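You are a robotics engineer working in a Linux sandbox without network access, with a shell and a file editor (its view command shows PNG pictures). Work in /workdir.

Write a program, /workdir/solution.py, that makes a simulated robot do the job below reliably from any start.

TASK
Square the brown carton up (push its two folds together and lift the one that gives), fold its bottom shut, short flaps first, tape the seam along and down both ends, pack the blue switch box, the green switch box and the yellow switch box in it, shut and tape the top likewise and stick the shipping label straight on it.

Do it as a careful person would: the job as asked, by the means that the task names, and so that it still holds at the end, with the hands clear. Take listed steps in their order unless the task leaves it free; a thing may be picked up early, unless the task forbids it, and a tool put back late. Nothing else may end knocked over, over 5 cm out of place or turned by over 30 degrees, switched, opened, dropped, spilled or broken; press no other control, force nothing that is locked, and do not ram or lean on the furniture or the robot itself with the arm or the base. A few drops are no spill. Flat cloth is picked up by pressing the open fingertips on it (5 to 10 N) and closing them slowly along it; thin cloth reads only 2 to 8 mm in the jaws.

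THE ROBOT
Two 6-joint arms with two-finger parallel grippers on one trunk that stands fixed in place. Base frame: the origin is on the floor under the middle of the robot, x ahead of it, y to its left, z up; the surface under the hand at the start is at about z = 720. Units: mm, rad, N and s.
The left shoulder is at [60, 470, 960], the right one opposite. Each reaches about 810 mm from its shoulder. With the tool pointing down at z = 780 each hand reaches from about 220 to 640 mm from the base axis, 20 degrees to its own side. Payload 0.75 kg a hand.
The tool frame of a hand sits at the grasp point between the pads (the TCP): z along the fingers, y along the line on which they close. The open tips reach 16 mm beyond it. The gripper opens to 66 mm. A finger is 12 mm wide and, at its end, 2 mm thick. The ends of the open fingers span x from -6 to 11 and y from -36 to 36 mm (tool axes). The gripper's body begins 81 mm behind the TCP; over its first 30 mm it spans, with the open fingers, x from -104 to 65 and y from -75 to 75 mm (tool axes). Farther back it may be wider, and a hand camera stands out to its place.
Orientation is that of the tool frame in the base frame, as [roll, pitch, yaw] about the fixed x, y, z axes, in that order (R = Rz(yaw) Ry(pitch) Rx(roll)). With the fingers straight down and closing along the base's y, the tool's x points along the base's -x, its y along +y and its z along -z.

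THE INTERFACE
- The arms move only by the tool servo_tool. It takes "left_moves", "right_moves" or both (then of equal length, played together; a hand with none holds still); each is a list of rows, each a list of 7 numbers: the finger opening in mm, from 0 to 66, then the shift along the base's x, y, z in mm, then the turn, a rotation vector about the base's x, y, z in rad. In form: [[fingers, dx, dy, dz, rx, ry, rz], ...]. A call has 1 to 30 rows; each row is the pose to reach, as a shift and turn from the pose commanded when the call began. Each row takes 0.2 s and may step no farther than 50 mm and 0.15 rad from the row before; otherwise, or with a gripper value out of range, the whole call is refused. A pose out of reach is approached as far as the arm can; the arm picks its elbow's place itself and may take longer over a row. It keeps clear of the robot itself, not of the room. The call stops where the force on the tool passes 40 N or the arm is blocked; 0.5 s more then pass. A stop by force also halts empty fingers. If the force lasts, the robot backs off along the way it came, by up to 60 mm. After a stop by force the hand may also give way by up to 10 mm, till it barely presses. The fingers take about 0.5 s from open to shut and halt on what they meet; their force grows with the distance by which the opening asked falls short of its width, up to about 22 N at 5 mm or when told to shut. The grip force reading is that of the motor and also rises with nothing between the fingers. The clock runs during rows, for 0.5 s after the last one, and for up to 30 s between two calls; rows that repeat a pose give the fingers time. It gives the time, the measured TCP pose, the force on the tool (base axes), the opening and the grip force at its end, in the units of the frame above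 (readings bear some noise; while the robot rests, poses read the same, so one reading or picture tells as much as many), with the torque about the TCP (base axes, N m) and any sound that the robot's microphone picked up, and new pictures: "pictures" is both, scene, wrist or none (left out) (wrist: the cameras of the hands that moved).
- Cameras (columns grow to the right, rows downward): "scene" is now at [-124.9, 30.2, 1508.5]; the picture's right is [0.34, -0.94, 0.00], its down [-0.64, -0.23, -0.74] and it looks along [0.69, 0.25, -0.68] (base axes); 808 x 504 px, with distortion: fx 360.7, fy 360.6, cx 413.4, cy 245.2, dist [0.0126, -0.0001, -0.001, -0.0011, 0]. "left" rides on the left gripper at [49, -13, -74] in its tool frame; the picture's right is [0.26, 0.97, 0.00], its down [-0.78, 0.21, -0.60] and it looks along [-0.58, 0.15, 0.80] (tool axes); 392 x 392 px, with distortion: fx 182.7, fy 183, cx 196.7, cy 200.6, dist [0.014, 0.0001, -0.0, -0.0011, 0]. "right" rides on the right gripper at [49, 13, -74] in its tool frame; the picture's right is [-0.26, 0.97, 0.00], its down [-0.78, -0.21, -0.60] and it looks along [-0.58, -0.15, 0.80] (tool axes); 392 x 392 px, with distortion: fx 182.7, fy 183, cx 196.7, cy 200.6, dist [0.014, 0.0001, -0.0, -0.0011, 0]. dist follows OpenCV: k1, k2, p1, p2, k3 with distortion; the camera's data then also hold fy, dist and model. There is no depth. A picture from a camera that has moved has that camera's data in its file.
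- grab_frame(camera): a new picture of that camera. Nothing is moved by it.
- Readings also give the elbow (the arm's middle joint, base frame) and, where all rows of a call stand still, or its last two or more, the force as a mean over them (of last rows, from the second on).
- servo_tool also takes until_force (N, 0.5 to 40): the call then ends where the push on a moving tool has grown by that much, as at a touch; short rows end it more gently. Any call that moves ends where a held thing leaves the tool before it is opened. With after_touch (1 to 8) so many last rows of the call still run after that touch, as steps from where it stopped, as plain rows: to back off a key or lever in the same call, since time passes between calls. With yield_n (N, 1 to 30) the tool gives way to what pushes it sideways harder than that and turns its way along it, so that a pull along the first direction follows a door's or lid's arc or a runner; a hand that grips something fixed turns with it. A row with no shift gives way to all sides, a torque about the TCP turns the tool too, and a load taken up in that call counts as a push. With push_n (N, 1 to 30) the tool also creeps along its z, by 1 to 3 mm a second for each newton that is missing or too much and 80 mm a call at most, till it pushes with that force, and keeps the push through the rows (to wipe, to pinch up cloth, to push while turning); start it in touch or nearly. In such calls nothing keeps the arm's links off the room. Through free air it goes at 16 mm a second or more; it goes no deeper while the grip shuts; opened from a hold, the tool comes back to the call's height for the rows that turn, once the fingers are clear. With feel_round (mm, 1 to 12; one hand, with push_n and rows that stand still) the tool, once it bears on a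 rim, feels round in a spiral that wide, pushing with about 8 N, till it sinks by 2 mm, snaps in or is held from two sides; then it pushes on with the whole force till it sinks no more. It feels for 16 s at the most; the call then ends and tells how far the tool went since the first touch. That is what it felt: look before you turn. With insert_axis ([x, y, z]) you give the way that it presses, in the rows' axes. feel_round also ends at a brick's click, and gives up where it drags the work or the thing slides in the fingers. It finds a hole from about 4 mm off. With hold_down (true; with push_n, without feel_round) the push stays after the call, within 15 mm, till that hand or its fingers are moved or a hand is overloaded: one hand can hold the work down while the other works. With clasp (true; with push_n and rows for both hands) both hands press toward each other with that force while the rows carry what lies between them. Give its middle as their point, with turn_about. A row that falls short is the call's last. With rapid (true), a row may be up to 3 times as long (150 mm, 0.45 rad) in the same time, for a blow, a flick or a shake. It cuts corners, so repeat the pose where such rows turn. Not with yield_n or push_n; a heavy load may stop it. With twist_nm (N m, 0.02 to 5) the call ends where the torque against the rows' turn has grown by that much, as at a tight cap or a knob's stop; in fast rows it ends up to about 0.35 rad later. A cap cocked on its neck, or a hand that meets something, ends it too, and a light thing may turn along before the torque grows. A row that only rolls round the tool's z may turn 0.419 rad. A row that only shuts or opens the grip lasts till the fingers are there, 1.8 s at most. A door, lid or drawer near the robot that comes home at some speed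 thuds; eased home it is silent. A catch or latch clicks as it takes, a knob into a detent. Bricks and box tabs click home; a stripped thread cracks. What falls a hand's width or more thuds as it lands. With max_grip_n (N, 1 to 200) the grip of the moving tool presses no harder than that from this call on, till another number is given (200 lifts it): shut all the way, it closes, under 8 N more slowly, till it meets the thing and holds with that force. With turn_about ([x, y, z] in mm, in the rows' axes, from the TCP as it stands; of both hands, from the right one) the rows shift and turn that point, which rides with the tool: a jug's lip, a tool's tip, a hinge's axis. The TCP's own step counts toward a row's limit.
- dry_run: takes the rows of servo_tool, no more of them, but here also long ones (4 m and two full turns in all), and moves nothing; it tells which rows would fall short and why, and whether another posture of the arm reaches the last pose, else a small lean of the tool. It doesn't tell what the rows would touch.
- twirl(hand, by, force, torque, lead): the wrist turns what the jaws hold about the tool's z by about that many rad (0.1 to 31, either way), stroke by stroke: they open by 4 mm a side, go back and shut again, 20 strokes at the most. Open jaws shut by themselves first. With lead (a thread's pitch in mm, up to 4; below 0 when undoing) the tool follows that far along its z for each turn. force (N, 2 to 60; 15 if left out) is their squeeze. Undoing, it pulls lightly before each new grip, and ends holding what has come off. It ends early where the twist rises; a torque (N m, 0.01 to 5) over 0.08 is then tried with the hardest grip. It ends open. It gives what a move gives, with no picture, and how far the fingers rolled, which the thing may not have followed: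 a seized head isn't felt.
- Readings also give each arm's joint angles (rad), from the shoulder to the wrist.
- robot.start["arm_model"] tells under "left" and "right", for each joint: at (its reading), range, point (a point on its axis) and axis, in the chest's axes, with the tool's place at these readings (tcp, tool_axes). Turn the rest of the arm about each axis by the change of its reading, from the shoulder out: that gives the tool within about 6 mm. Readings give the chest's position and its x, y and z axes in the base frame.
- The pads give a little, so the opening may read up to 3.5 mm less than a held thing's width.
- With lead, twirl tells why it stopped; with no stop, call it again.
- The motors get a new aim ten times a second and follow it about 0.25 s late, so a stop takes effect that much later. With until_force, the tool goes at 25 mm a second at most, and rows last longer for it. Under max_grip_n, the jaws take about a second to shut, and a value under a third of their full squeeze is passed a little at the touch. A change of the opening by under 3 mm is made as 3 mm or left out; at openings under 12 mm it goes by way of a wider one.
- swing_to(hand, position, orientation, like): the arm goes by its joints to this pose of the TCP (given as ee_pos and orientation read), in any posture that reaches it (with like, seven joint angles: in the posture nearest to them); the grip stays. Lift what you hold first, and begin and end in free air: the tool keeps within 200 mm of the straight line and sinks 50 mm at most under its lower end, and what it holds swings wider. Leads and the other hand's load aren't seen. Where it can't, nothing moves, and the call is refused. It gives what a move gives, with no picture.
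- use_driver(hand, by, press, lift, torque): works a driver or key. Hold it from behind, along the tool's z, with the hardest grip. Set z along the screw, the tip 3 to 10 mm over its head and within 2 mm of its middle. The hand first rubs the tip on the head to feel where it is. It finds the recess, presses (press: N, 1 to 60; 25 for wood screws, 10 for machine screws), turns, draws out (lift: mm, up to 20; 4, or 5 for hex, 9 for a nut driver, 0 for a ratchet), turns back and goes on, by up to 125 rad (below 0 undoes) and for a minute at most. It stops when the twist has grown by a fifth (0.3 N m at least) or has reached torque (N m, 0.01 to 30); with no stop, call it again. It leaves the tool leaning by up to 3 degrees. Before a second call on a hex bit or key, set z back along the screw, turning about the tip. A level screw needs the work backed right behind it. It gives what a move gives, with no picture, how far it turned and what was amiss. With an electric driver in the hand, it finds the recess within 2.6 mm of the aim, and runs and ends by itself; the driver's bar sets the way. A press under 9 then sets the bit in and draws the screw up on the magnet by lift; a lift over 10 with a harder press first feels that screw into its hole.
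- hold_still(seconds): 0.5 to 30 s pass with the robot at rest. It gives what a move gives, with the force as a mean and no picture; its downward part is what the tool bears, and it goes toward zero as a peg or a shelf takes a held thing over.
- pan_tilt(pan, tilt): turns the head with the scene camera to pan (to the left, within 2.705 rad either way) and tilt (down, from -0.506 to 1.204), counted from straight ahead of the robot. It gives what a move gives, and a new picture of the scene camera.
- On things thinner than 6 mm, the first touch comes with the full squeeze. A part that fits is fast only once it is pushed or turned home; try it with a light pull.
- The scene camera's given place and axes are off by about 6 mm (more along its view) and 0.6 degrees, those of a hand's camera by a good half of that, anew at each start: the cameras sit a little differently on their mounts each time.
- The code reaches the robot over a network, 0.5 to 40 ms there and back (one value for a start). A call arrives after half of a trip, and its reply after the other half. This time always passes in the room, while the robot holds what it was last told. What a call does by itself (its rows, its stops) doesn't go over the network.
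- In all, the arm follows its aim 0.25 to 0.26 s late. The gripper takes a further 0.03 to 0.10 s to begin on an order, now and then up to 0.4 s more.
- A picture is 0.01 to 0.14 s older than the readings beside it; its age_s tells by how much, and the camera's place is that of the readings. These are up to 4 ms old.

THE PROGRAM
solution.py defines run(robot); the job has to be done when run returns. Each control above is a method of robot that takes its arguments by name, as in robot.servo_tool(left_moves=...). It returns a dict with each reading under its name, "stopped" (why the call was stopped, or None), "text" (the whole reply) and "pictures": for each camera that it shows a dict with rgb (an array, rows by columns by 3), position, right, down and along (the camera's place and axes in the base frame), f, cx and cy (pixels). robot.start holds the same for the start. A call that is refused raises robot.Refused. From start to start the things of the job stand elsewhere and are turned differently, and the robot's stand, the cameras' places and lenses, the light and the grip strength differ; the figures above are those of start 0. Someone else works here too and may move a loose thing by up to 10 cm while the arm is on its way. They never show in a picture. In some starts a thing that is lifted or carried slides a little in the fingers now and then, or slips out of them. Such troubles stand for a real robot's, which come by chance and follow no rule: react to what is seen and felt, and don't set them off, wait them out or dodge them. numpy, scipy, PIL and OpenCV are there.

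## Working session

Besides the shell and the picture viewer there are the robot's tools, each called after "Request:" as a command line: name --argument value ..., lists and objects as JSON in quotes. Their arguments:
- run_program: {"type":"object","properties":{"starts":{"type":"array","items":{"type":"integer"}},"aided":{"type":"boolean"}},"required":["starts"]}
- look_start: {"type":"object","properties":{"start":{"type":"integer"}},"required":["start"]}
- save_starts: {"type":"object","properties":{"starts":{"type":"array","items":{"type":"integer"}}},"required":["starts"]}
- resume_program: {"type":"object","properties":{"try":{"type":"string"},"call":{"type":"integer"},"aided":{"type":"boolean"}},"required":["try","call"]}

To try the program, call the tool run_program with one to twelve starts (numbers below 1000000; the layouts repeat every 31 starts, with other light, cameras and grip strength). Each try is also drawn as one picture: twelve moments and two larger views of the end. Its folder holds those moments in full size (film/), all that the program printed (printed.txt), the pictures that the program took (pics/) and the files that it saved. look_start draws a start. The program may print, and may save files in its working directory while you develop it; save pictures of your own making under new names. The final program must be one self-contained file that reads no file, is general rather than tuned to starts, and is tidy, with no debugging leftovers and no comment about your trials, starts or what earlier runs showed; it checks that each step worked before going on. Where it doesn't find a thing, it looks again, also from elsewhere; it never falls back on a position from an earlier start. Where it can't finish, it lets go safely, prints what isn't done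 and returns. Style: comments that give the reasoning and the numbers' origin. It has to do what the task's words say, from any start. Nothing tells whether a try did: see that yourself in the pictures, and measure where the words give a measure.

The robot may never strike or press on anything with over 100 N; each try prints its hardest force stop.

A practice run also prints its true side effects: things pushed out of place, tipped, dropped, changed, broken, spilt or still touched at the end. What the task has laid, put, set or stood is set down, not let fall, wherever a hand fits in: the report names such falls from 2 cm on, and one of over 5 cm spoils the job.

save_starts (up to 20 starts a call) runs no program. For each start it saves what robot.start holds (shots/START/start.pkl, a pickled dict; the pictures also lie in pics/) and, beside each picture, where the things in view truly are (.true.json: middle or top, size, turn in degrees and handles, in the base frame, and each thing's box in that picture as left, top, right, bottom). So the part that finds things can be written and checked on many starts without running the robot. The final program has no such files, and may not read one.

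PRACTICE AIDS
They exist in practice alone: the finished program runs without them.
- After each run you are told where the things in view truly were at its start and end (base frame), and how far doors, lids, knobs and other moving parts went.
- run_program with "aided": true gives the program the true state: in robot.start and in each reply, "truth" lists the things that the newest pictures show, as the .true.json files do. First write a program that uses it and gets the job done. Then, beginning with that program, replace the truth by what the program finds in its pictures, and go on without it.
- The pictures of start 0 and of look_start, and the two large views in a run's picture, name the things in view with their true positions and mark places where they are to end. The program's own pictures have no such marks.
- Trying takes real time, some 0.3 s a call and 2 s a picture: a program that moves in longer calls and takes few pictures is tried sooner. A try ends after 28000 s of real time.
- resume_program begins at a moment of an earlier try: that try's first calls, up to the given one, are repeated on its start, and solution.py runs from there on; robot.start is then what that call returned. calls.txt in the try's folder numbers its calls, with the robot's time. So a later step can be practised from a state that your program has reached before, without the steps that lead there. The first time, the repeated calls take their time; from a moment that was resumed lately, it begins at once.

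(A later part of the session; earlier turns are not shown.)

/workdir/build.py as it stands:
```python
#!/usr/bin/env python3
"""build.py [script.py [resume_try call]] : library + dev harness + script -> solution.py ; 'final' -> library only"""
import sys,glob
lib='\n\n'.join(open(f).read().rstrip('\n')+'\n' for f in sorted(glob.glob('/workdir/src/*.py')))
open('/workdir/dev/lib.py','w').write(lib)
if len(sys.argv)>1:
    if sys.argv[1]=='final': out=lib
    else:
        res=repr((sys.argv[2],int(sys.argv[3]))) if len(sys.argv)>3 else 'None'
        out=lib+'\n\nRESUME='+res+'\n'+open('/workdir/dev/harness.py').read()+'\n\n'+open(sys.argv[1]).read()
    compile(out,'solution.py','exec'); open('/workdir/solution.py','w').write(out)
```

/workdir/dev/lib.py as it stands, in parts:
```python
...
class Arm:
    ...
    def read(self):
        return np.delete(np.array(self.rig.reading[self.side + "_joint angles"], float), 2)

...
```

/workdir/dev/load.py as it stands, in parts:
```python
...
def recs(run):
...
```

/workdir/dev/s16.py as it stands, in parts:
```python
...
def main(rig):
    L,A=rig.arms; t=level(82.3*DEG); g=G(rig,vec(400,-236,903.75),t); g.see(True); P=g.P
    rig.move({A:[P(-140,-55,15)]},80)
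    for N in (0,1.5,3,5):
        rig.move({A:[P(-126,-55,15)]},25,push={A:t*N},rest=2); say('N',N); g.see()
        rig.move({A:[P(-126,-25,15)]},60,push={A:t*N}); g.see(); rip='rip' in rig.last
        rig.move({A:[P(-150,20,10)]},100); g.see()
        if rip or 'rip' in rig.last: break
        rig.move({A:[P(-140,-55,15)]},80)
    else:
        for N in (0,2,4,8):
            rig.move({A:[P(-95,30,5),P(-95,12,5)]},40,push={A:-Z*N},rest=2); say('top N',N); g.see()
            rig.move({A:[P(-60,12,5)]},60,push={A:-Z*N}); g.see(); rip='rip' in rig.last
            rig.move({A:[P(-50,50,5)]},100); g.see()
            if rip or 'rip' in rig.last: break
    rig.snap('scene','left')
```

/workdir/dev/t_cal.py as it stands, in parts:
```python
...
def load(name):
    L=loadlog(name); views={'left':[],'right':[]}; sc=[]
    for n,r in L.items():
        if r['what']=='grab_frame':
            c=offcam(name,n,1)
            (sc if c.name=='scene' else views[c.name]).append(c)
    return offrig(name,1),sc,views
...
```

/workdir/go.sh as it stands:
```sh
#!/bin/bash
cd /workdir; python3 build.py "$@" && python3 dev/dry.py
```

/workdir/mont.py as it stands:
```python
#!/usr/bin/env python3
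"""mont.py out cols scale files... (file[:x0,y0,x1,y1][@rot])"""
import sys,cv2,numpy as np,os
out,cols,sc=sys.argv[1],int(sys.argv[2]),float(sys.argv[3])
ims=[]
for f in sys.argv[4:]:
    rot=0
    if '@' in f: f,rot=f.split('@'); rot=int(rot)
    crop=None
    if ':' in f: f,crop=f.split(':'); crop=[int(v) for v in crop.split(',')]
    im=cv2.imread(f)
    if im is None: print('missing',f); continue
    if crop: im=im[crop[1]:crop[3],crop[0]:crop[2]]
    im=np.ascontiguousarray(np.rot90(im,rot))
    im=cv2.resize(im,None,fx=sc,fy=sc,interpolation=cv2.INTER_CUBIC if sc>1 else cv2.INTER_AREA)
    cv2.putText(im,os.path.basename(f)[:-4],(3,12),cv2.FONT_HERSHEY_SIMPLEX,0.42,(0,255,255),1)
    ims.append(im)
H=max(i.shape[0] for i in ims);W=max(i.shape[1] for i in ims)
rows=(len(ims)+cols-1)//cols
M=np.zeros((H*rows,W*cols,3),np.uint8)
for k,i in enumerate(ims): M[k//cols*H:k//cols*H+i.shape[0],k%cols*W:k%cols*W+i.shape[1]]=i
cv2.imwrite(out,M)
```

View /workdir/v/b.png

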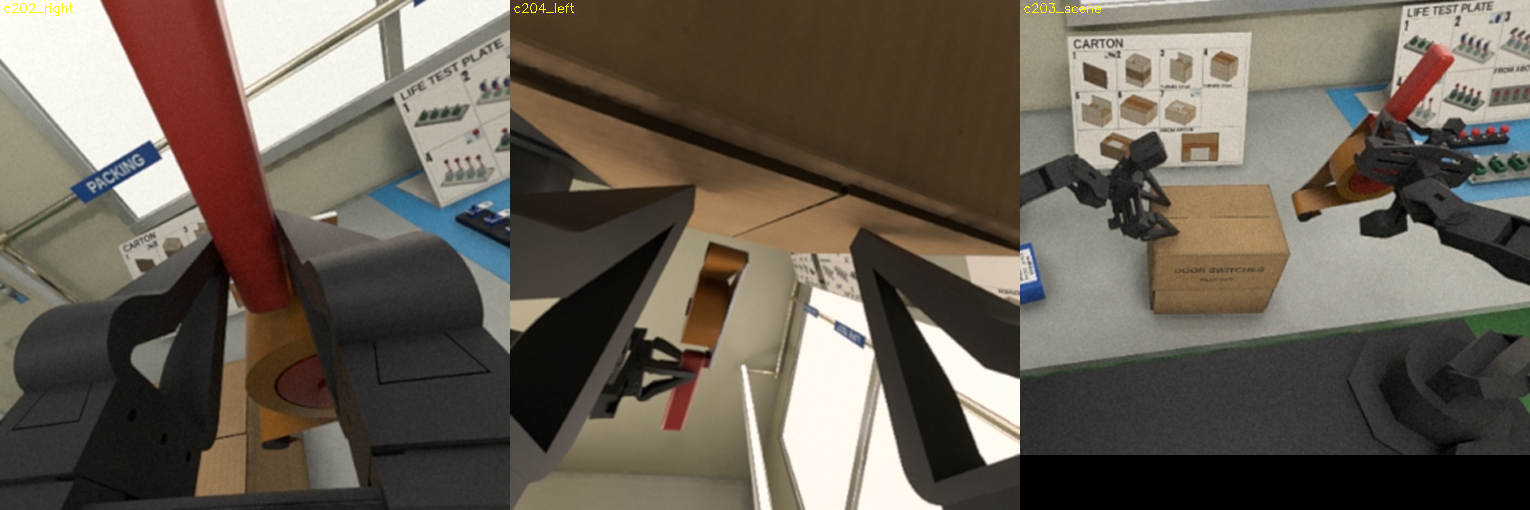

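```bash
cd /workdir; sed -i "s/'rip' in/'heard: rip' in/g; s/(0,1.5,3,5)/(1.5,3,5)/" dev/s16.py; ./go.sh dev/s16.py 039_start1 194 >/dev/null; python3 - <<'E'
exec(open('/workdir/dev/load.py').read())
r=recs('039')[212]; print(r['text']); print([k for k in r])
E
```

```text
time_s: 237.6
left_ee_pos: [405.3, -149.3, 921.4]
left_orientation: [-3.084, 0.925, 1.662]
left_ft_force: [0.2, 0.1, 28.8]
left_ft_torque: [-0.24, 0.0, -0.01]
left_grip_width: 66.0
left_gripper_force: 0.0
left_joint angles: [0.93, 0.935, 0.0, 0.796, -2.381, -0.742, 2.164]
left_elbow: [225.0, 247.8, 1090.1]
right_ee_pos: [382.6, -329.2, 1084.0]
right_orientation: [1.714, -1.244, 1.222]
right_ft_force: [-2.5, -8.1, -4.8]
right_ft_torque: [-0.82, 0.25, 0.11]
right_grip_width: 22.8
right_gripper_force: 33.2
right_joint angles: [0.962, -0.271, 0.0, 2.45, -1.768, 1.222, -1.258]
right_elbow: [47.0, -488.9, 1265.0]
right joints allow a turn about the tool's z of: [4.189, -1.745]
chest position: [-0.2, -0.0, 960.1]
chest axes: [[1.0, 0.0, 0.0004], [0.0, 1.0, 0.0], [-0.0004, 0.0, 1.0]]
head pan, tilt: [-0.15, 0.901]
heard: rip
stops so far: 1, the hardest at 40 N
['stopped', 'text', 'time_s', 'left_ee_pos', 'left_orientation', 'left_ft_force', 'left_ft_torque', 'left_grip_width', 'left_gripper_force', 'left_joint angles', 'left_elbow', 'right_ee_pos', 'right_orientation', 'right_ft_force', 'right_ft_torque', 'right_grip_width', 'right_gripper_force', 'right_joint angles', 'right_elbow', "right joints allow a turn about the tool's z of", 'chest position', 'chest axes', 'head pan, tilt', 'heard', 'stops so far', 'truth', 'n', 'what', 'reading', 'cams']
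```

Request:
resume_program --try "039_start1" --call 194

```text
start 1: the program ran to its end; ended at 253 s after 31 calls; force stops 0; side effects: ship carton back bottom is still touched; ship carton front bottom is still touched; ship gun is still touched; picture: runs/043_start1/film.png
truly, at the start (base frame, mm): blue switch box middle [446.0, 123.0, 743.0], turned 10.0 degrees; brown carton inside top [331.0, -77.0, 803.0], turned -87.0 degrees; green switch box middle [434.0, 207.0, 743.0], turned 2.0 degrees; yellow switch box middle [428.0, 296.0, 743.0], turned 9.0 degrees; shipping label middle [609.0, 221.0, 795.0], turned -105.0 degrees; brown carton left wall middle [373.0, -44.0, 728.0], turned to 2.0 degrees (shut 90.0, open 0.0); brown carton left bottom flap middle [286.0, -49.0, 728.0], turned to 0.0 degrees (shut 90.0, open 0.0); brown carton front bottom flap middle [284.0, -80.0, 722.0], turned to 0.0 degrees (shut 90.0, open 0.0); brown carton left top flap middle [461.0, -39.0, 728.0], turned to 0.0 degrees (shut 90.0, open 0.0); brown carton front top flap middle [466.0, -69.0, 722.0], turned to 0.0 degrees (shut 90.0, open 0.0); brown carton back wall middle [385.0, -234.0, 731.0], turned to 178.0 degrees (shut 90.0, open 0.0); brown carton back bottom flap middle [293.0, -239.0, 731.0], turned to 0.0 degrees (shut 90.0, open 0.0); brown carton back top flap middle [476.0, -229.0, 731.0], turned to 0.0 degrees (shut 90.0, open 0.0); label feeder middle [634.0, 214.0, 757.0], turned -105.0 degrees
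truly, at the end (base frame, mm): brown carton middle [315.0, -226.0, 851.0], turned -98.0 degrees; blue switch box middle [446.0, 123.0, 743.0], turned 10.0 degrees; brown carton inside top [396.0, -237.0, 896.0], turned -98.0 degrees; green switch box middle [434.0, 207.0, 743.0], turned 2.0 degrees; yellow switch box middle [428.0, 296.0, 743.0], turned 9.0 degrees; shipping label middle [609.0, 221.0, 795.0], turned -105.0 degrees; brown carton left bottom flap middle [406.0, -166.0, 898.0], turned to 90.0 degrees (shut 90.0, open 0.0); brown carton left wall middle [411.0, -126.0, 851.0], turned to 90.4 degrees (shut 90.0, open 0.0); red tape gun middle [380.0, -347.0, 1087.0], turned 53.0 degrees; brown carton front bottom flap middle [355.0, -232.0, 902.0], turned to 90.3 degrees (shut 90.0, open 0.0); brown carton back bottom flap middle [437.0, -241.0, 902.0], turned to 90.3 degrees (shut 90.0, open 0.0); brown carton back wall middle [477.0, -246.0, 851.0], turned to 89.6 degrees (shut 90.0, open 0.0); brown carton right bottom flap middle [386.0, -307.0, 898.0], turned to 90.0 degrees (shut 90.0, open 0.0); brown carton left top flap middle [411.0, -126.0, 764.0], turned to -0.0 degrees (shut 90.0, open 0.0); brown carton front top flap middle [314.0, -226.0, 760.0], turned to -1.2 degrees (shut 90.0, open 0.0)
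truly, parts that move: brown carton left wall turns from 90 (shut) to 0 (open) degrees: 2 at the start, 2 to 90.4 on the way, 90.4 at the end; brown carton left bottom flap turns from 90 (shut) to 0 (open) degrees: 0 at the start, 0 to 90 on the way, 90 at the end; brown carton front bottom flap turns from 90 (shut) to 0 (open) degrees: 0 at the start, 0 to 90.3 on the way, 90.3 at the end; brown carton left top flap turns from 90 (shut) to 0 (open) degrees: 0 at the start, 0 to 0 on the way, -0 at the end; brown carton front top flap turns from 90 (shut) to 0 (open) degrees: 0 at the start, -1.2 to 0 on the way, -1.2 at the end; brown carton back wall turns from 90 (shut) to 0 (open) degrees: 178 at the start, 89.6 to 178 on the way, 89.6 at the end; brown carton back bottom flap turns from 90 (shut) to 0 (open) degrees: 0 at the start, 0 to 90.3 on the way, 90.3 at the end; brown carton back top flap turns from 90 (shut) to 0 (open) degrees: 0 at the start, 0 to 0 on the way, 0 at the end
```

```bash
cd /workdir; cat runs/043*/log.txt; python3 mont.py v/b.png 3 1.3 $(ls runs/043*/c*_right.png | tail -1) $(ls runs/043*/c*_left.png | tail -1) $(ls runs/043*/c*_scene.png | tail -1):330,50,722,400
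```

```text
      gun [-0.5 -1.4 -0.4] [-0.1  0.7 -0.7] roller [-164.5   -0.6  -56.5] phi 14 M -0.00
#196 R 381 -460 1025 e -0 -3 -1 a -0 0 0 F -3 -1 -3 w22 |  
#197 R 383 -444 1025 e -0 -1 -1 a -0 0 0 F -1 -1 -6 w22 |  
N 1.5
      gun [-0.8 -1.2 -0.9] [-0.   0.6 -0.7] roller [-127.9    1.3  -56.7] phi 15 M 0.10
#199 R 382 -444 1057 e -1 -1 1 a -1 -0 0 F 0 -1 -7 w22 |  
      gun [-3.3 -1.4  0.1] [ 0.9  2.9 -0.4] roller [-126.8   -6.6  -27.2] phi 15 M 0.23
#201 R 381 -451 1109 e -1 0 1 a 0 -0 -0 F 0 1 -6 w22 |  
      gun [-2.3 -1.3  0.2] [ 0.2  1.7 -0.7] roller [-148.6   -3.2   19.9] phi 10 M 0.00
#203 R 381 -458 1026 e 0 -1 -0 a -0 -0 -0 F -0 0 -2 w22 |  
#204 R 383 -443 1026 e -0 1 0 a -1 0 0 F -2 -3 -4 w22 |  
N 3
      gun [-0.2 -1.3 -0.3] [-0.2  0.7 -0.7] roller [-127.8    0.9  -55.4] phi 14 M 0.25
#206 R 383 -442 1058 e -0 1 2 a -1 -0 0 F -0 -0 -7 w22 |  
      gun [-1.1 -1.  -0.8] [ 0.1  0.7 -0.9] roller [-128.6   -0.4  -25.3] phi 14 M 0.30
#208 R 382 -450 1109 e 0 1 1 a 0 -0 0 F 0 1 -7 w22 |  
      gun [-1.5 -1.3 -0.1] [ 0.4  1.6 -0.8] roller [-147.6   -4.    20.8] phi 10 M -0.03
#210 R 382 -457 1026 e 1 -0 0 a -0 0 -0 F 1 -0 -2 w22 |  
#211 R 384 -441 1026 e 1 2 -0 a -1 0 0 F -1 -3 -6 w22 |  
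N 5
      gun [-0.7 -1.6 -0.2] [-0.1  0.8 -0.7] roller [-127.9   -1.2  -57.2] phi 14 M 0.36
#213 R 383 -441 1057 e -0 2 1 a -1 -0 0 F 1 -2 -7 w22 |  
      gun [-3.2 -2.1  0.3] [ 1.   2.8 -0.8] roller [-126.5   -6.8  -28.1] phi 14 M 0.48
#215 R 382 -452 1110 e -0 -1 2 a 0 -1 0 F 0 1 -6 w22 |  
      gun [-2.1 -1.4 -0.2] [ 0.7  1.8 -1. ] roller [-150.3   -4.4   20.6] phi 10 M -0.00
#217 R 383 -457 1028 e 2 0 2 a -0 0 -0 F 0 0 -2 w22 |  
   ! heard: rip
#218 R 391 -381 1106 e -0 -1 1 a 1 -0 -0 F 0 1 -1 w22 |  
top N 0
      gun [-2.6 -1.2  0.8] [ 0.2  1.4 -1.3] roller [-94.9  -4.1  11.2] phi 5 M -0.23
   ! heard: rip
#220 R 397 -348 1105 e 1 -2 1 a 1 -0 -0 F -1 -2 -4 w22 |  
      gun [-1.9 -1.6  0.2] [-0.   0.5 -1.5] roller [-61.2  -1.6  11.7] phi 5 M -0.12
#222 R 396 -336 1141 e -1 -0 -2 a 1 -0 0 F 2 -0 -6 w22 |  
      gun [-3.2 -1.4  1.3] [ 0.8  2.6 -1.2] roller [-49.5  -6.5  45.7] phi 5 M -0.08
real time 62 cpu 2
```

View /workdir/v/b.png

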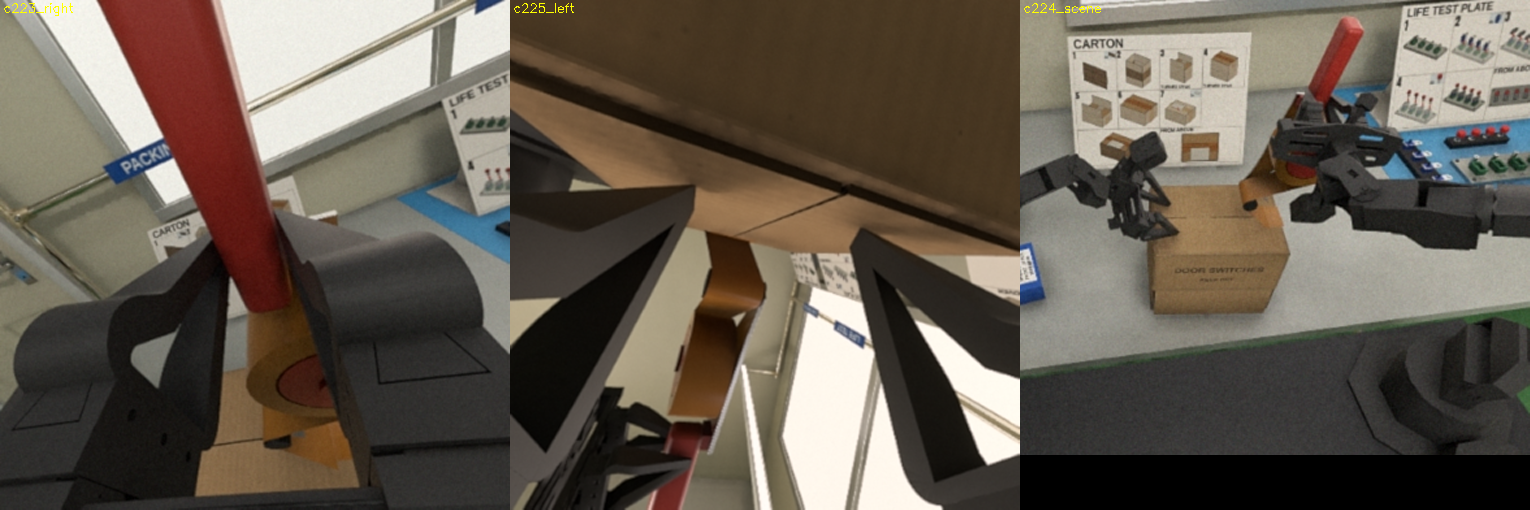

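```bash
cd /workdir; ls; ls dev src runs | head -120; wc -l src/*.py dev/*.py; cat go.sh show.sh
```

```text
build.py
dev
go.sh
mont.py
pics
runs
shots
show.sh
solution.py
src
start0
summ.py
v
dev:
__pycache__
bot.py
cam.py
dry.py
fit.py
gun.py
harness.py
kin.py
lib.py
load.py
off.py
plot.py
s1.py
s10.py
s11.py
s12.py
s13.py
s14.py
s15.py
s16.py
s2.py
s3.py
s4.py
s5.py
s6.py
s7.py
s8.py
s9.py
study.pkl
study.py
study2.py
study3.py
study4.py
study5.py
t_cal.py
t_cal2.py
t_find.py
t_give.py
t_give2.py
t_views.py
truth0.py

runs:
002_start1
004_start15
005_start15
006_start1
006_start15
006_start26
007_start15
008_start15
008_start3
009_start1
009_start10
009_start26
010_start1
011_start1
012_start1
013_start1
014_start1
015_start1
016_start1
017_start1
018_start1
019_start1
020_start1
021_start1
022_start1
023_start1
024_start1
025_start1
026_start1
027_start1
028_start1
029_start1
030_start1
031_start1
032_start1
033_start1
034_start1
035_start1
036_start1
037_start1
038_start1
039_start1
040_start1
041_start1
042_start1
043_start1

src:
a_geom.py
b_arm.py
c_vision.py
d_things.py
e_find.py
f_survey.py
   140 src/a_geom.py
   193 src/b_arm.py
   189 src/c_vision.py
    63 src/d_things.py
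    78 src/e_find.py
    87 src/f_survey.py
    83 dev/bot.py
    42 dev/cam.py
    32 dev/dry.py
    95 dev/fit.py
    14 dev/gun.py
    96 dev/harness.py
    56 dev/kin.py
   760 dev/lib.py
    40 dev/load.py
    21 dev/off.py
    18 dev/plot.py
    10 dev/s1.py
    18 dev/s10.py
    16 dev/s11.py
    23 dev/s12.py
    29 dev/s13.py
    16 dev/s14.py
     7 dev/s15.py
    30 dev/s16.py
    22 dev/s2.py
     9 dev/s3.py
    12 dev/s4.py
    19 dev/s5.py
    21 dev/s6.py
    13 dev/s7.py
    16 dev/s8.py
    15 dev/s9.py
    17 dev/study.py
    27 dev/study2.py
    35 dev/study3.py
    13 dev/study4.py
    17 dev/study5.py
    20 dev/t_cal.py
    33 dev/t_cal2.py
     8 dev/t_find.py
    29 dev/t_give.py
     3 dev/t_give2.py
    57 dev/t_views.py
    13 dev/truth0.py
  2555 total
#!/bin/bash
cd /workdir; python3 build.py "$@" && python3 dev/dry.py
#!/bin/bash
# show.sh RUN [cols scale crop] : log + montage of scene pictures
d=$(ls -d /workdir/runs/$1* | head -1); cut -c1-${W:-175} $d/log.txt | tail -${N:-60}
python3 /workdir/mont.py /workdir/v/a.png ${2:-4} ${3:-1} $(ls $d/c*_scene.png | tail -${M:-12} | sed "s/\$/:${4:-180,100,620,400}/")
```

```bash
cd /workdir; cat src/a_geom.py src/b_arm.py
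```

```text
import cv2
import numpy as np
from scipy.spatial.transform import Rotation

cv2.setNumThreads(1)

# ----------------------------------------------------------------------------------------------
# Geometry.  Millimetres, radians and newtons in the base frame; a pose is (point, rotation).
# ----------------------------------------------------------------------------------------------
X, Y, Z = np.eye(3)
DEG = np.pi / 180
BENCH = 720.0                      # height of the bench top


def vec(*values):
    return np.array(values, float)


def norm(v):
    return float(np.linalg.norm(v))


def unit(v):
    return np.asarray(v, float) / norm(v)


def wrap(angle, period=2 * np.pi):
    return (angle + period / 2) % period - period / 2


def rot_x(a):
    c, s = np.cos(a), np.sin(a)
    return np.array([[1, 0, 0], [0, c, -s], [0, s, c]])


def rot_y(a):
    c, s = np.cos(a), np.sin(a)
    return np.array([[c, 0, s], [0, 1, 0], [-s, 0, c]])


def rot_z(a):
    c, s = np.cos(a), np.sin(a)
    return np.array([[c, -s, 0], [s, c, 0], [0, 0, 1]])


def from_rotvec(v):
    return cv2.Rodrigues(np.asarray(v, float))[0]


def to_rotvec(R):
    return Rotation.from_matrix(R).as_rotvec()


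def from_rpy(rpy):
    return rot_z(rpy[2]) @ rot_y(rpy[1]) @ rot_x(rpy[0])


def heading(v):
    return float(np.arctan2(v[1], v[0]))


def level(angle):
    """The level unit vector with this heading."""
    return vec(np.cos(angle), np.sin(angle), 0)


def compose(a, b):
    return a[0] + a[1] @ b[0], a[1] @ b[1]


def invert(a):
    return -a[1].T @ a[0], a[1].T


# ----------------------------------------------------------------------------------------------
# The arms.  Link lengths and joint ranges are those of robot.start["arm_model"].
# ----------------------------------------------------------------------------------------------
SIDE = {"left": 1, "right": -1}
UPPER_ARM, FOREARM, HAND = vec(59.55, 0, 300), 300.0, 199.7
JOINT_LOW = vec(-3.054, -1.815, 0.035, -3.054, -1.833, -3.054)
JOINT_HIGH = vec(3.054, 1.222, 3.107, 3.054, 2.199, 3.054)
TOOL_IN_LINK = np.array([[0, 0, 1.0], [0, 1, 0], [-1, 0, 0]])
TIP = vec(2.5, 0, 16)              # middle of the shut fingers' ends, tool frame


def aim(azimuth, dip, roll=0.0):
    """Tool rotation, from degrees: the fingers point to azimuth and dip below the level; without
    roll they close level and the hand's camera hangs underneath."""
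    return rot_z(azimuth * DEG) @ rot_y(dip * DEG) @ rot_x(roll * DEG) @ TOOL_IN_LINK


def shoulder(side):
    return vec(60, 470 * SIDE[side], 960)


def chain(side, q):
    """TCP, tool rotation, and a point on and the direction of each joint's axis."""
    s, base = -SIDE[side], shoulder(side)
    waist = rot_z(s * q[0])
    upper = waist @ rot_y(q[1])
    fore = upper @ rot_y(q[2] - np.pi / 2)
    rolled = fore @ rot_x(s * q[3])
    hand = rolled @ rot_y(q[4])
    elbow = base + upper @ UPPER_ARM
    wrist = elbow + fore[:, 0] * FOREARM
    points = np.array([base, base, elbow, wrist, wrist, wrist])
    axes = np.array([s * Z, waist[:, 1], waist[:, 1], s * fore[:, 0], rolled[:, 1], s * hand[:, 0]])
    return wrist + hand[:, 0] * HAND, hand @ rot_x(s * q[5]) @ TOOL_IN_LINK, points, axes


def forward(side, q):
    return chain(side, q)[:2]


def inverse(side, p, R, near=None):
    """Elbow-up joint angles for a pose, in the wrist posture nearest to `near`; None out of reach."""
    s, upper = -SIDE[side], norm(UPPER_ARM)
    w = p - R[:, 2] * HAND - shoulder(side)
    d = norm(w)
    if not 30 < d < upper + FOREARM - 0.01:
        return None
    kink = np.arctan2(UPPER_ARM[0], UPPER_ARM[2])
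    lift = np.arctan2(np.hypot(w[0], w[1]), w[2]) - kink \
        - np.arccos((upper ** 2 + d ** 2 - FOREARM ** 2) / (2 * upper * d))
    bend = np.pi + kink - np.arccos((upper ** 2 + FOREARM ** 2 - d ** 2) / (2 * upper * FOREARM))
    M = (rot_z(heading(w)) @ rot_y(lift + bend - np.pi / 2)).T @ R @ TOOL_IN_LINK.T
    twist, roll = s * np.arctan2(M[1, 0], -M[2, 0]), s * np.arctan2(M[0, 1], M[0, 2])
    pitch = np.arccos(np.clip(M[0, 0], -1, 1))
    q = vec(s * heading(w), lift, bend, twist, pitch, roll)
    return q if near is None else min(q, flipped(q), key=lambda c: np.abs(c - near).sum())


def flipped(q):
    """The other wrist posture for the same pose."""
    return vec(*q[:3], wrap(q[3] + np.pi), -q[4], wrap(q[5] + np.pi))


def joint_room(q):
    """How far the joints are from their nearest end; below 0 if the pose cannot be taken."""
    return -1.0 if q is None else float(np.minimum(q - JOINT_LOW, JOINT_HIGH - q).min())
# The joints are springs with dry friction.  Both were measured from commanded against read
# angles in free air; the link masses (kg) are those that explain the sag.
GIVE = vec(11.5, 5.0, 4.2, 12.0, 7.0, 12.0) * 1e-3     # rad for each N m
STICK = vec(1.5, 3.5, 7.0, 3.5, 3.5, 3.0) * 1e-3       # rad by which a moving joint trails
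STICK_PER_NM = vec(0, 2.9, 0, 0, 0, 0) * 1e-3
OPEN = 66.0


class Failed(Exception):
    """A step did not work and cannot be put right."""


class Arm:
    """One arm, in true coordinates: the readings' errors are constant joint offsets, which the
    survey finds, and sag and friction are added to each command beforehand."""

    def __init__(self, rig, side):
        self.rig, self.side = rig, side
        self.offset = np.zeros(6)          # true joint angles less those read
        self.mount = np.zeros(6)           # true camera place less the given one, tool frame
        self.goal = self.read()            # true joint angles last aimed at
        self.sent = forward(side, self.goal)   # the pose that the controller holds
        self.sense = np.zeros(6)           # which way each joint last moved, -1 to 1
        self.opening = OPEN
        self.point = TIP                   # where the tool pushes, tool frame
        self.load = None                   # (kg, centre in the tool frame) of a held thing

    def read(self):
        return np.delete(np.array(self.rig.reading[self.side + "_joint angles"], float), 2)

    @property
    def pose(self):
        return forward(self.side, self.read() + self.offset)

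    @property
    def target(self):
        return forward(self.side, self.goal)

    @property
    def tip(self):
        p, R = self.pose
        return p + R @ TIP

    @property
    def force(self):
        return np.array(self.rig.reading[self.side + "_ft_force"], float)

    @property
    def width(self):
        return float(self.rig.reading[self.side + "_grip_width"])

    def command(self, q, sense, push):
        """The pose to ask for so that the joints come to q and the tool pushes with `push`."""
        p, R, points, axes = chain(self.side, q)
        weights = [(0.25, 0.3 * points[1] + 0.7 * points[2], 2), (0.33, 0.4 * points[2] + 0.6 * points[3], 3),
                   (0.48, points[3] + R @ vec(-10, 0, 90), 6)]
        if self.load:
            weights.append((self.load[0], p + R @ self.load[1], 6))
        torque = np.zeros(6)
        for kg, centre, joints in weights:
            torque[:joints] += (np.cross(centre - points, -9.81 * kg * Z) * axes).sum(1)[:joints] / 1000
        pushing = (np.cross(p + R @ self.point - points, push) * axes).sum(1) / 1000
        lead = (STICK + STICK_PER_NM * np.abs(torque)) * sense + GIVE * (pushing - torque)
        return forward(self.side, np.clip(q - self.offset + lead, JOINT_LOW + 0.003, JOINT_HIGH - 0.003))

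    def solve(self, p, R, near=None):
        q = inverse(self.side, np.asarray(p, float), R, self.goal if near is None else near)
        if q is None or joint_room(q - self.offset) < 0:
            raise Failed(f"the {self.side} hand cannot reach {np.round(p)}")
        return q

    def plan(self, poses):
        """Joint angles for the first pose, in the wrist posture from which all of them can be
        followed with the most room to spare, and that room."""
        first = inverse(self.side, *poses[0][:2])
        if first is None:
            return None, -1.0
        options = []
        for start in (first, flipped(first)):
            q, room = start, joint_room(start - self.offset)
            for (p, R, *_), (p2, R2, *_) in zip(poses, poses[1:]):
                turn = to_rotvec(R2 @ R.T)
                count = 1 + int(max(norm(p2 - p) / 15, norm(turn) / 0.06))
                for k in np.arange(1, count + 1) / count:
                    q, before = inverse(self.side, p + (p2 - p) * k, from_rotvec(turn * k) @ R, q), q
                    if q is None:
                        return None, -1.0
                    room = min(room, joint_room(q - self.offset), 0.9 - np.abs(q - before).max())
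            options.append((min(room, 0.25) - 0.002 * np.abs(start - self.goal).sum(), start, room))
        return max(options, key=lambda option: option[0])[1:]


class Rig:
    """The robot: both arms, played together, and the cameras."""

    def __init__(self, robot):
        self.robot, self.reading = robot, robot.start
        self.left, self.right = Arm(self, "left"), Arm(self, "right")
        self.arms = (self.left, self.right)
        self.head = np.zeros(6)            # true place of the scene camera less the given one

    def call(self, name, **arguments):
        reply = getattr(self.robot, name)(**arguments)
        if "left_joint angles" in reply:
            self.reading = reply
        return reply

    def play(self, rows, push=None, rest=0, **options):
        """Play rows of (joint angles, opening), as many for each arm.  False if the robot stopped."""
        plans = {}
        for arm, steps in rows.items():
            force = np.zeros(3) if push is None else np.asarray(push.get(arm, np.zeros(3)), float)
            q_before, sense, plans[arm] = arm.goal, arm.sense, []
            for q, opening in list(steps) + [steps[-1]] * rest:
                sense = np.clip(sense + (q - q_before) / 0.002, -1, 1)
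                plans[arm].append((q, opening, sense, arm.command(q, sense, force)))
                q_before = q
        plans = self._within_step_limits(plans)
        count = len(next(iter(plans.values())))
        for first in range(0, count, 30):
            moves = {arm.side + "_moves": [
                [float(opening), *map(float, p - arm.sent[0]), *map(float, to_rotvec(R @ arm.sent[1].T))]
                for _, opening, _, (p, R) in plan[first:first + 30]] for arm, plan in plans.items()}
            stopped = self.call("servo_tool", **moves, **options)["stopped"]
            for arm, plan in plans.items():
                arm.goal, arm.opening, arm.sense, arm.sent = plan[first:first + 30][-1]
                if stopped:
                    arm.goal, arm.sent = arm.read() + arm.offset, forward(arm.side, arm.read())
                    arm.sense = np.zeros(6)
            if stopped:
                return False
        return True

    @staticmethod
    def _within_step_limits(plans):
        """Split any row that the added corrections made longer than servo_tool allows."""
        result = {arm: [] for arm in plans}
        before = {arm: arm.sent for arm in plans}
        for row in zip(*plans.values()):
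            steps = {arm: (entry[3][0] - before[arm][0], to_rotvec(entry[3][1] @ before[arm][1].T))
                     for arm, entry in zip(plans, row)}
            parts = 1 + int(max(max(norm(d) / 48, norm(v) / 0.14) for d, v in steps.values()))
            for arm, entry in zip(plans, row):
                (p, R), (d, v) = before[arm], steps[arm]
                result[arm] += [(*entry[:3], (p + d * k / parts, from_rotvec(v * k / parts) @ R))
                                for k in range(1, parts + 1)]
                before[arm] = entry[3]
        return result

    def move(self, paths, speed=150.0, **options):
        """Straight lines through poses, or (point, rotation, opening), as many for each arm."""
        rows = {arm: [] for arm in paths}
        now = {arm: (*arm.target, arm.opening, arm.goal) for arm in paths}
        for stage in zip(*paths.values()):
            legs = {arm: (np.asarray(to[0], float) - now[arm][0], to_rotvec(to[1] @ now[arm][1].T))
                    for arm, to in zip(paths, stage)}
            # A row lasts 0.2 s; a turn counts as the way of a point 250 mm from its axis.
            count = max(1, *(int(np.ceil(max(norm(d), 250 * norm(v)) / (0.2 * speed) - 0.01))
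                             for d, v in legs.values()))
            for arm, to in zip(paths, stage):
                (p, R, opening, q), (d, v) = now[arm], legs[arm]
                opening = to[2] if len(to) > 2 else opening
                for k in range(1, count + 1):
                    q = arm.solve(p + d * k / count, from_rotvec(v * k / count) @ R, q)
                    rows[arm].append((q, opening))
                now[arm] = (p + d, to[1], opening, q)
        return self.play(rows, **options)

    def swing(self, goals, **options):
        """Go by the joints to these angles: the way for large changes of posture."""
        count = 1
        for arm, q in goals.items():
            way = [forward(arm.side, arm.goal + (q - arm.goal) * k / 8) for k in range(9)]
            count = max(count, *(int(np.ceil(8 * max(norm(b[0] - a[0]) / 42, norm(to_rotvec(b[1] @ a[1].T)) / 0.13)))
                                 for a, b in zip(way, way[1:])), int(np.abs(q - arm.goal).max() / 0.15))
        return self.play({arm: [(arm.goal + (q - arm.goal) * k / count, arm.opening) for k in range(1, count + 1)]
                          for arm, q in goals.items()}, **options)

    def grip(self, arm, opening, **options):
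        return self.play({arm: [(arm.goal, opening)]}, **options)

    def resync(self, arm):
        """servo_tool's rows count from a pose that it does not tell; swing_to sets that pose."""
        p, R = arm.command(arm.goal, arm.sense, np.zeros(3))
        self.call("swing_to", hand=arm.side, position=[float(v) for v in p],
                  orientation=[float(v) for v in Rotation.from_matrix(R).as_euler("xyz")],
                  like=[float(v) for v in np.insert(arm.goal - arm.offset, 2, 0)])
        arm.sent = (p, R)

    def look(self, name="scene"):
        """A new picture, with its camera where it truly is."""
        picture = self.call("grab_frame", camera=name)["pictures"][name]
        return Camera(picture, self, name)
```

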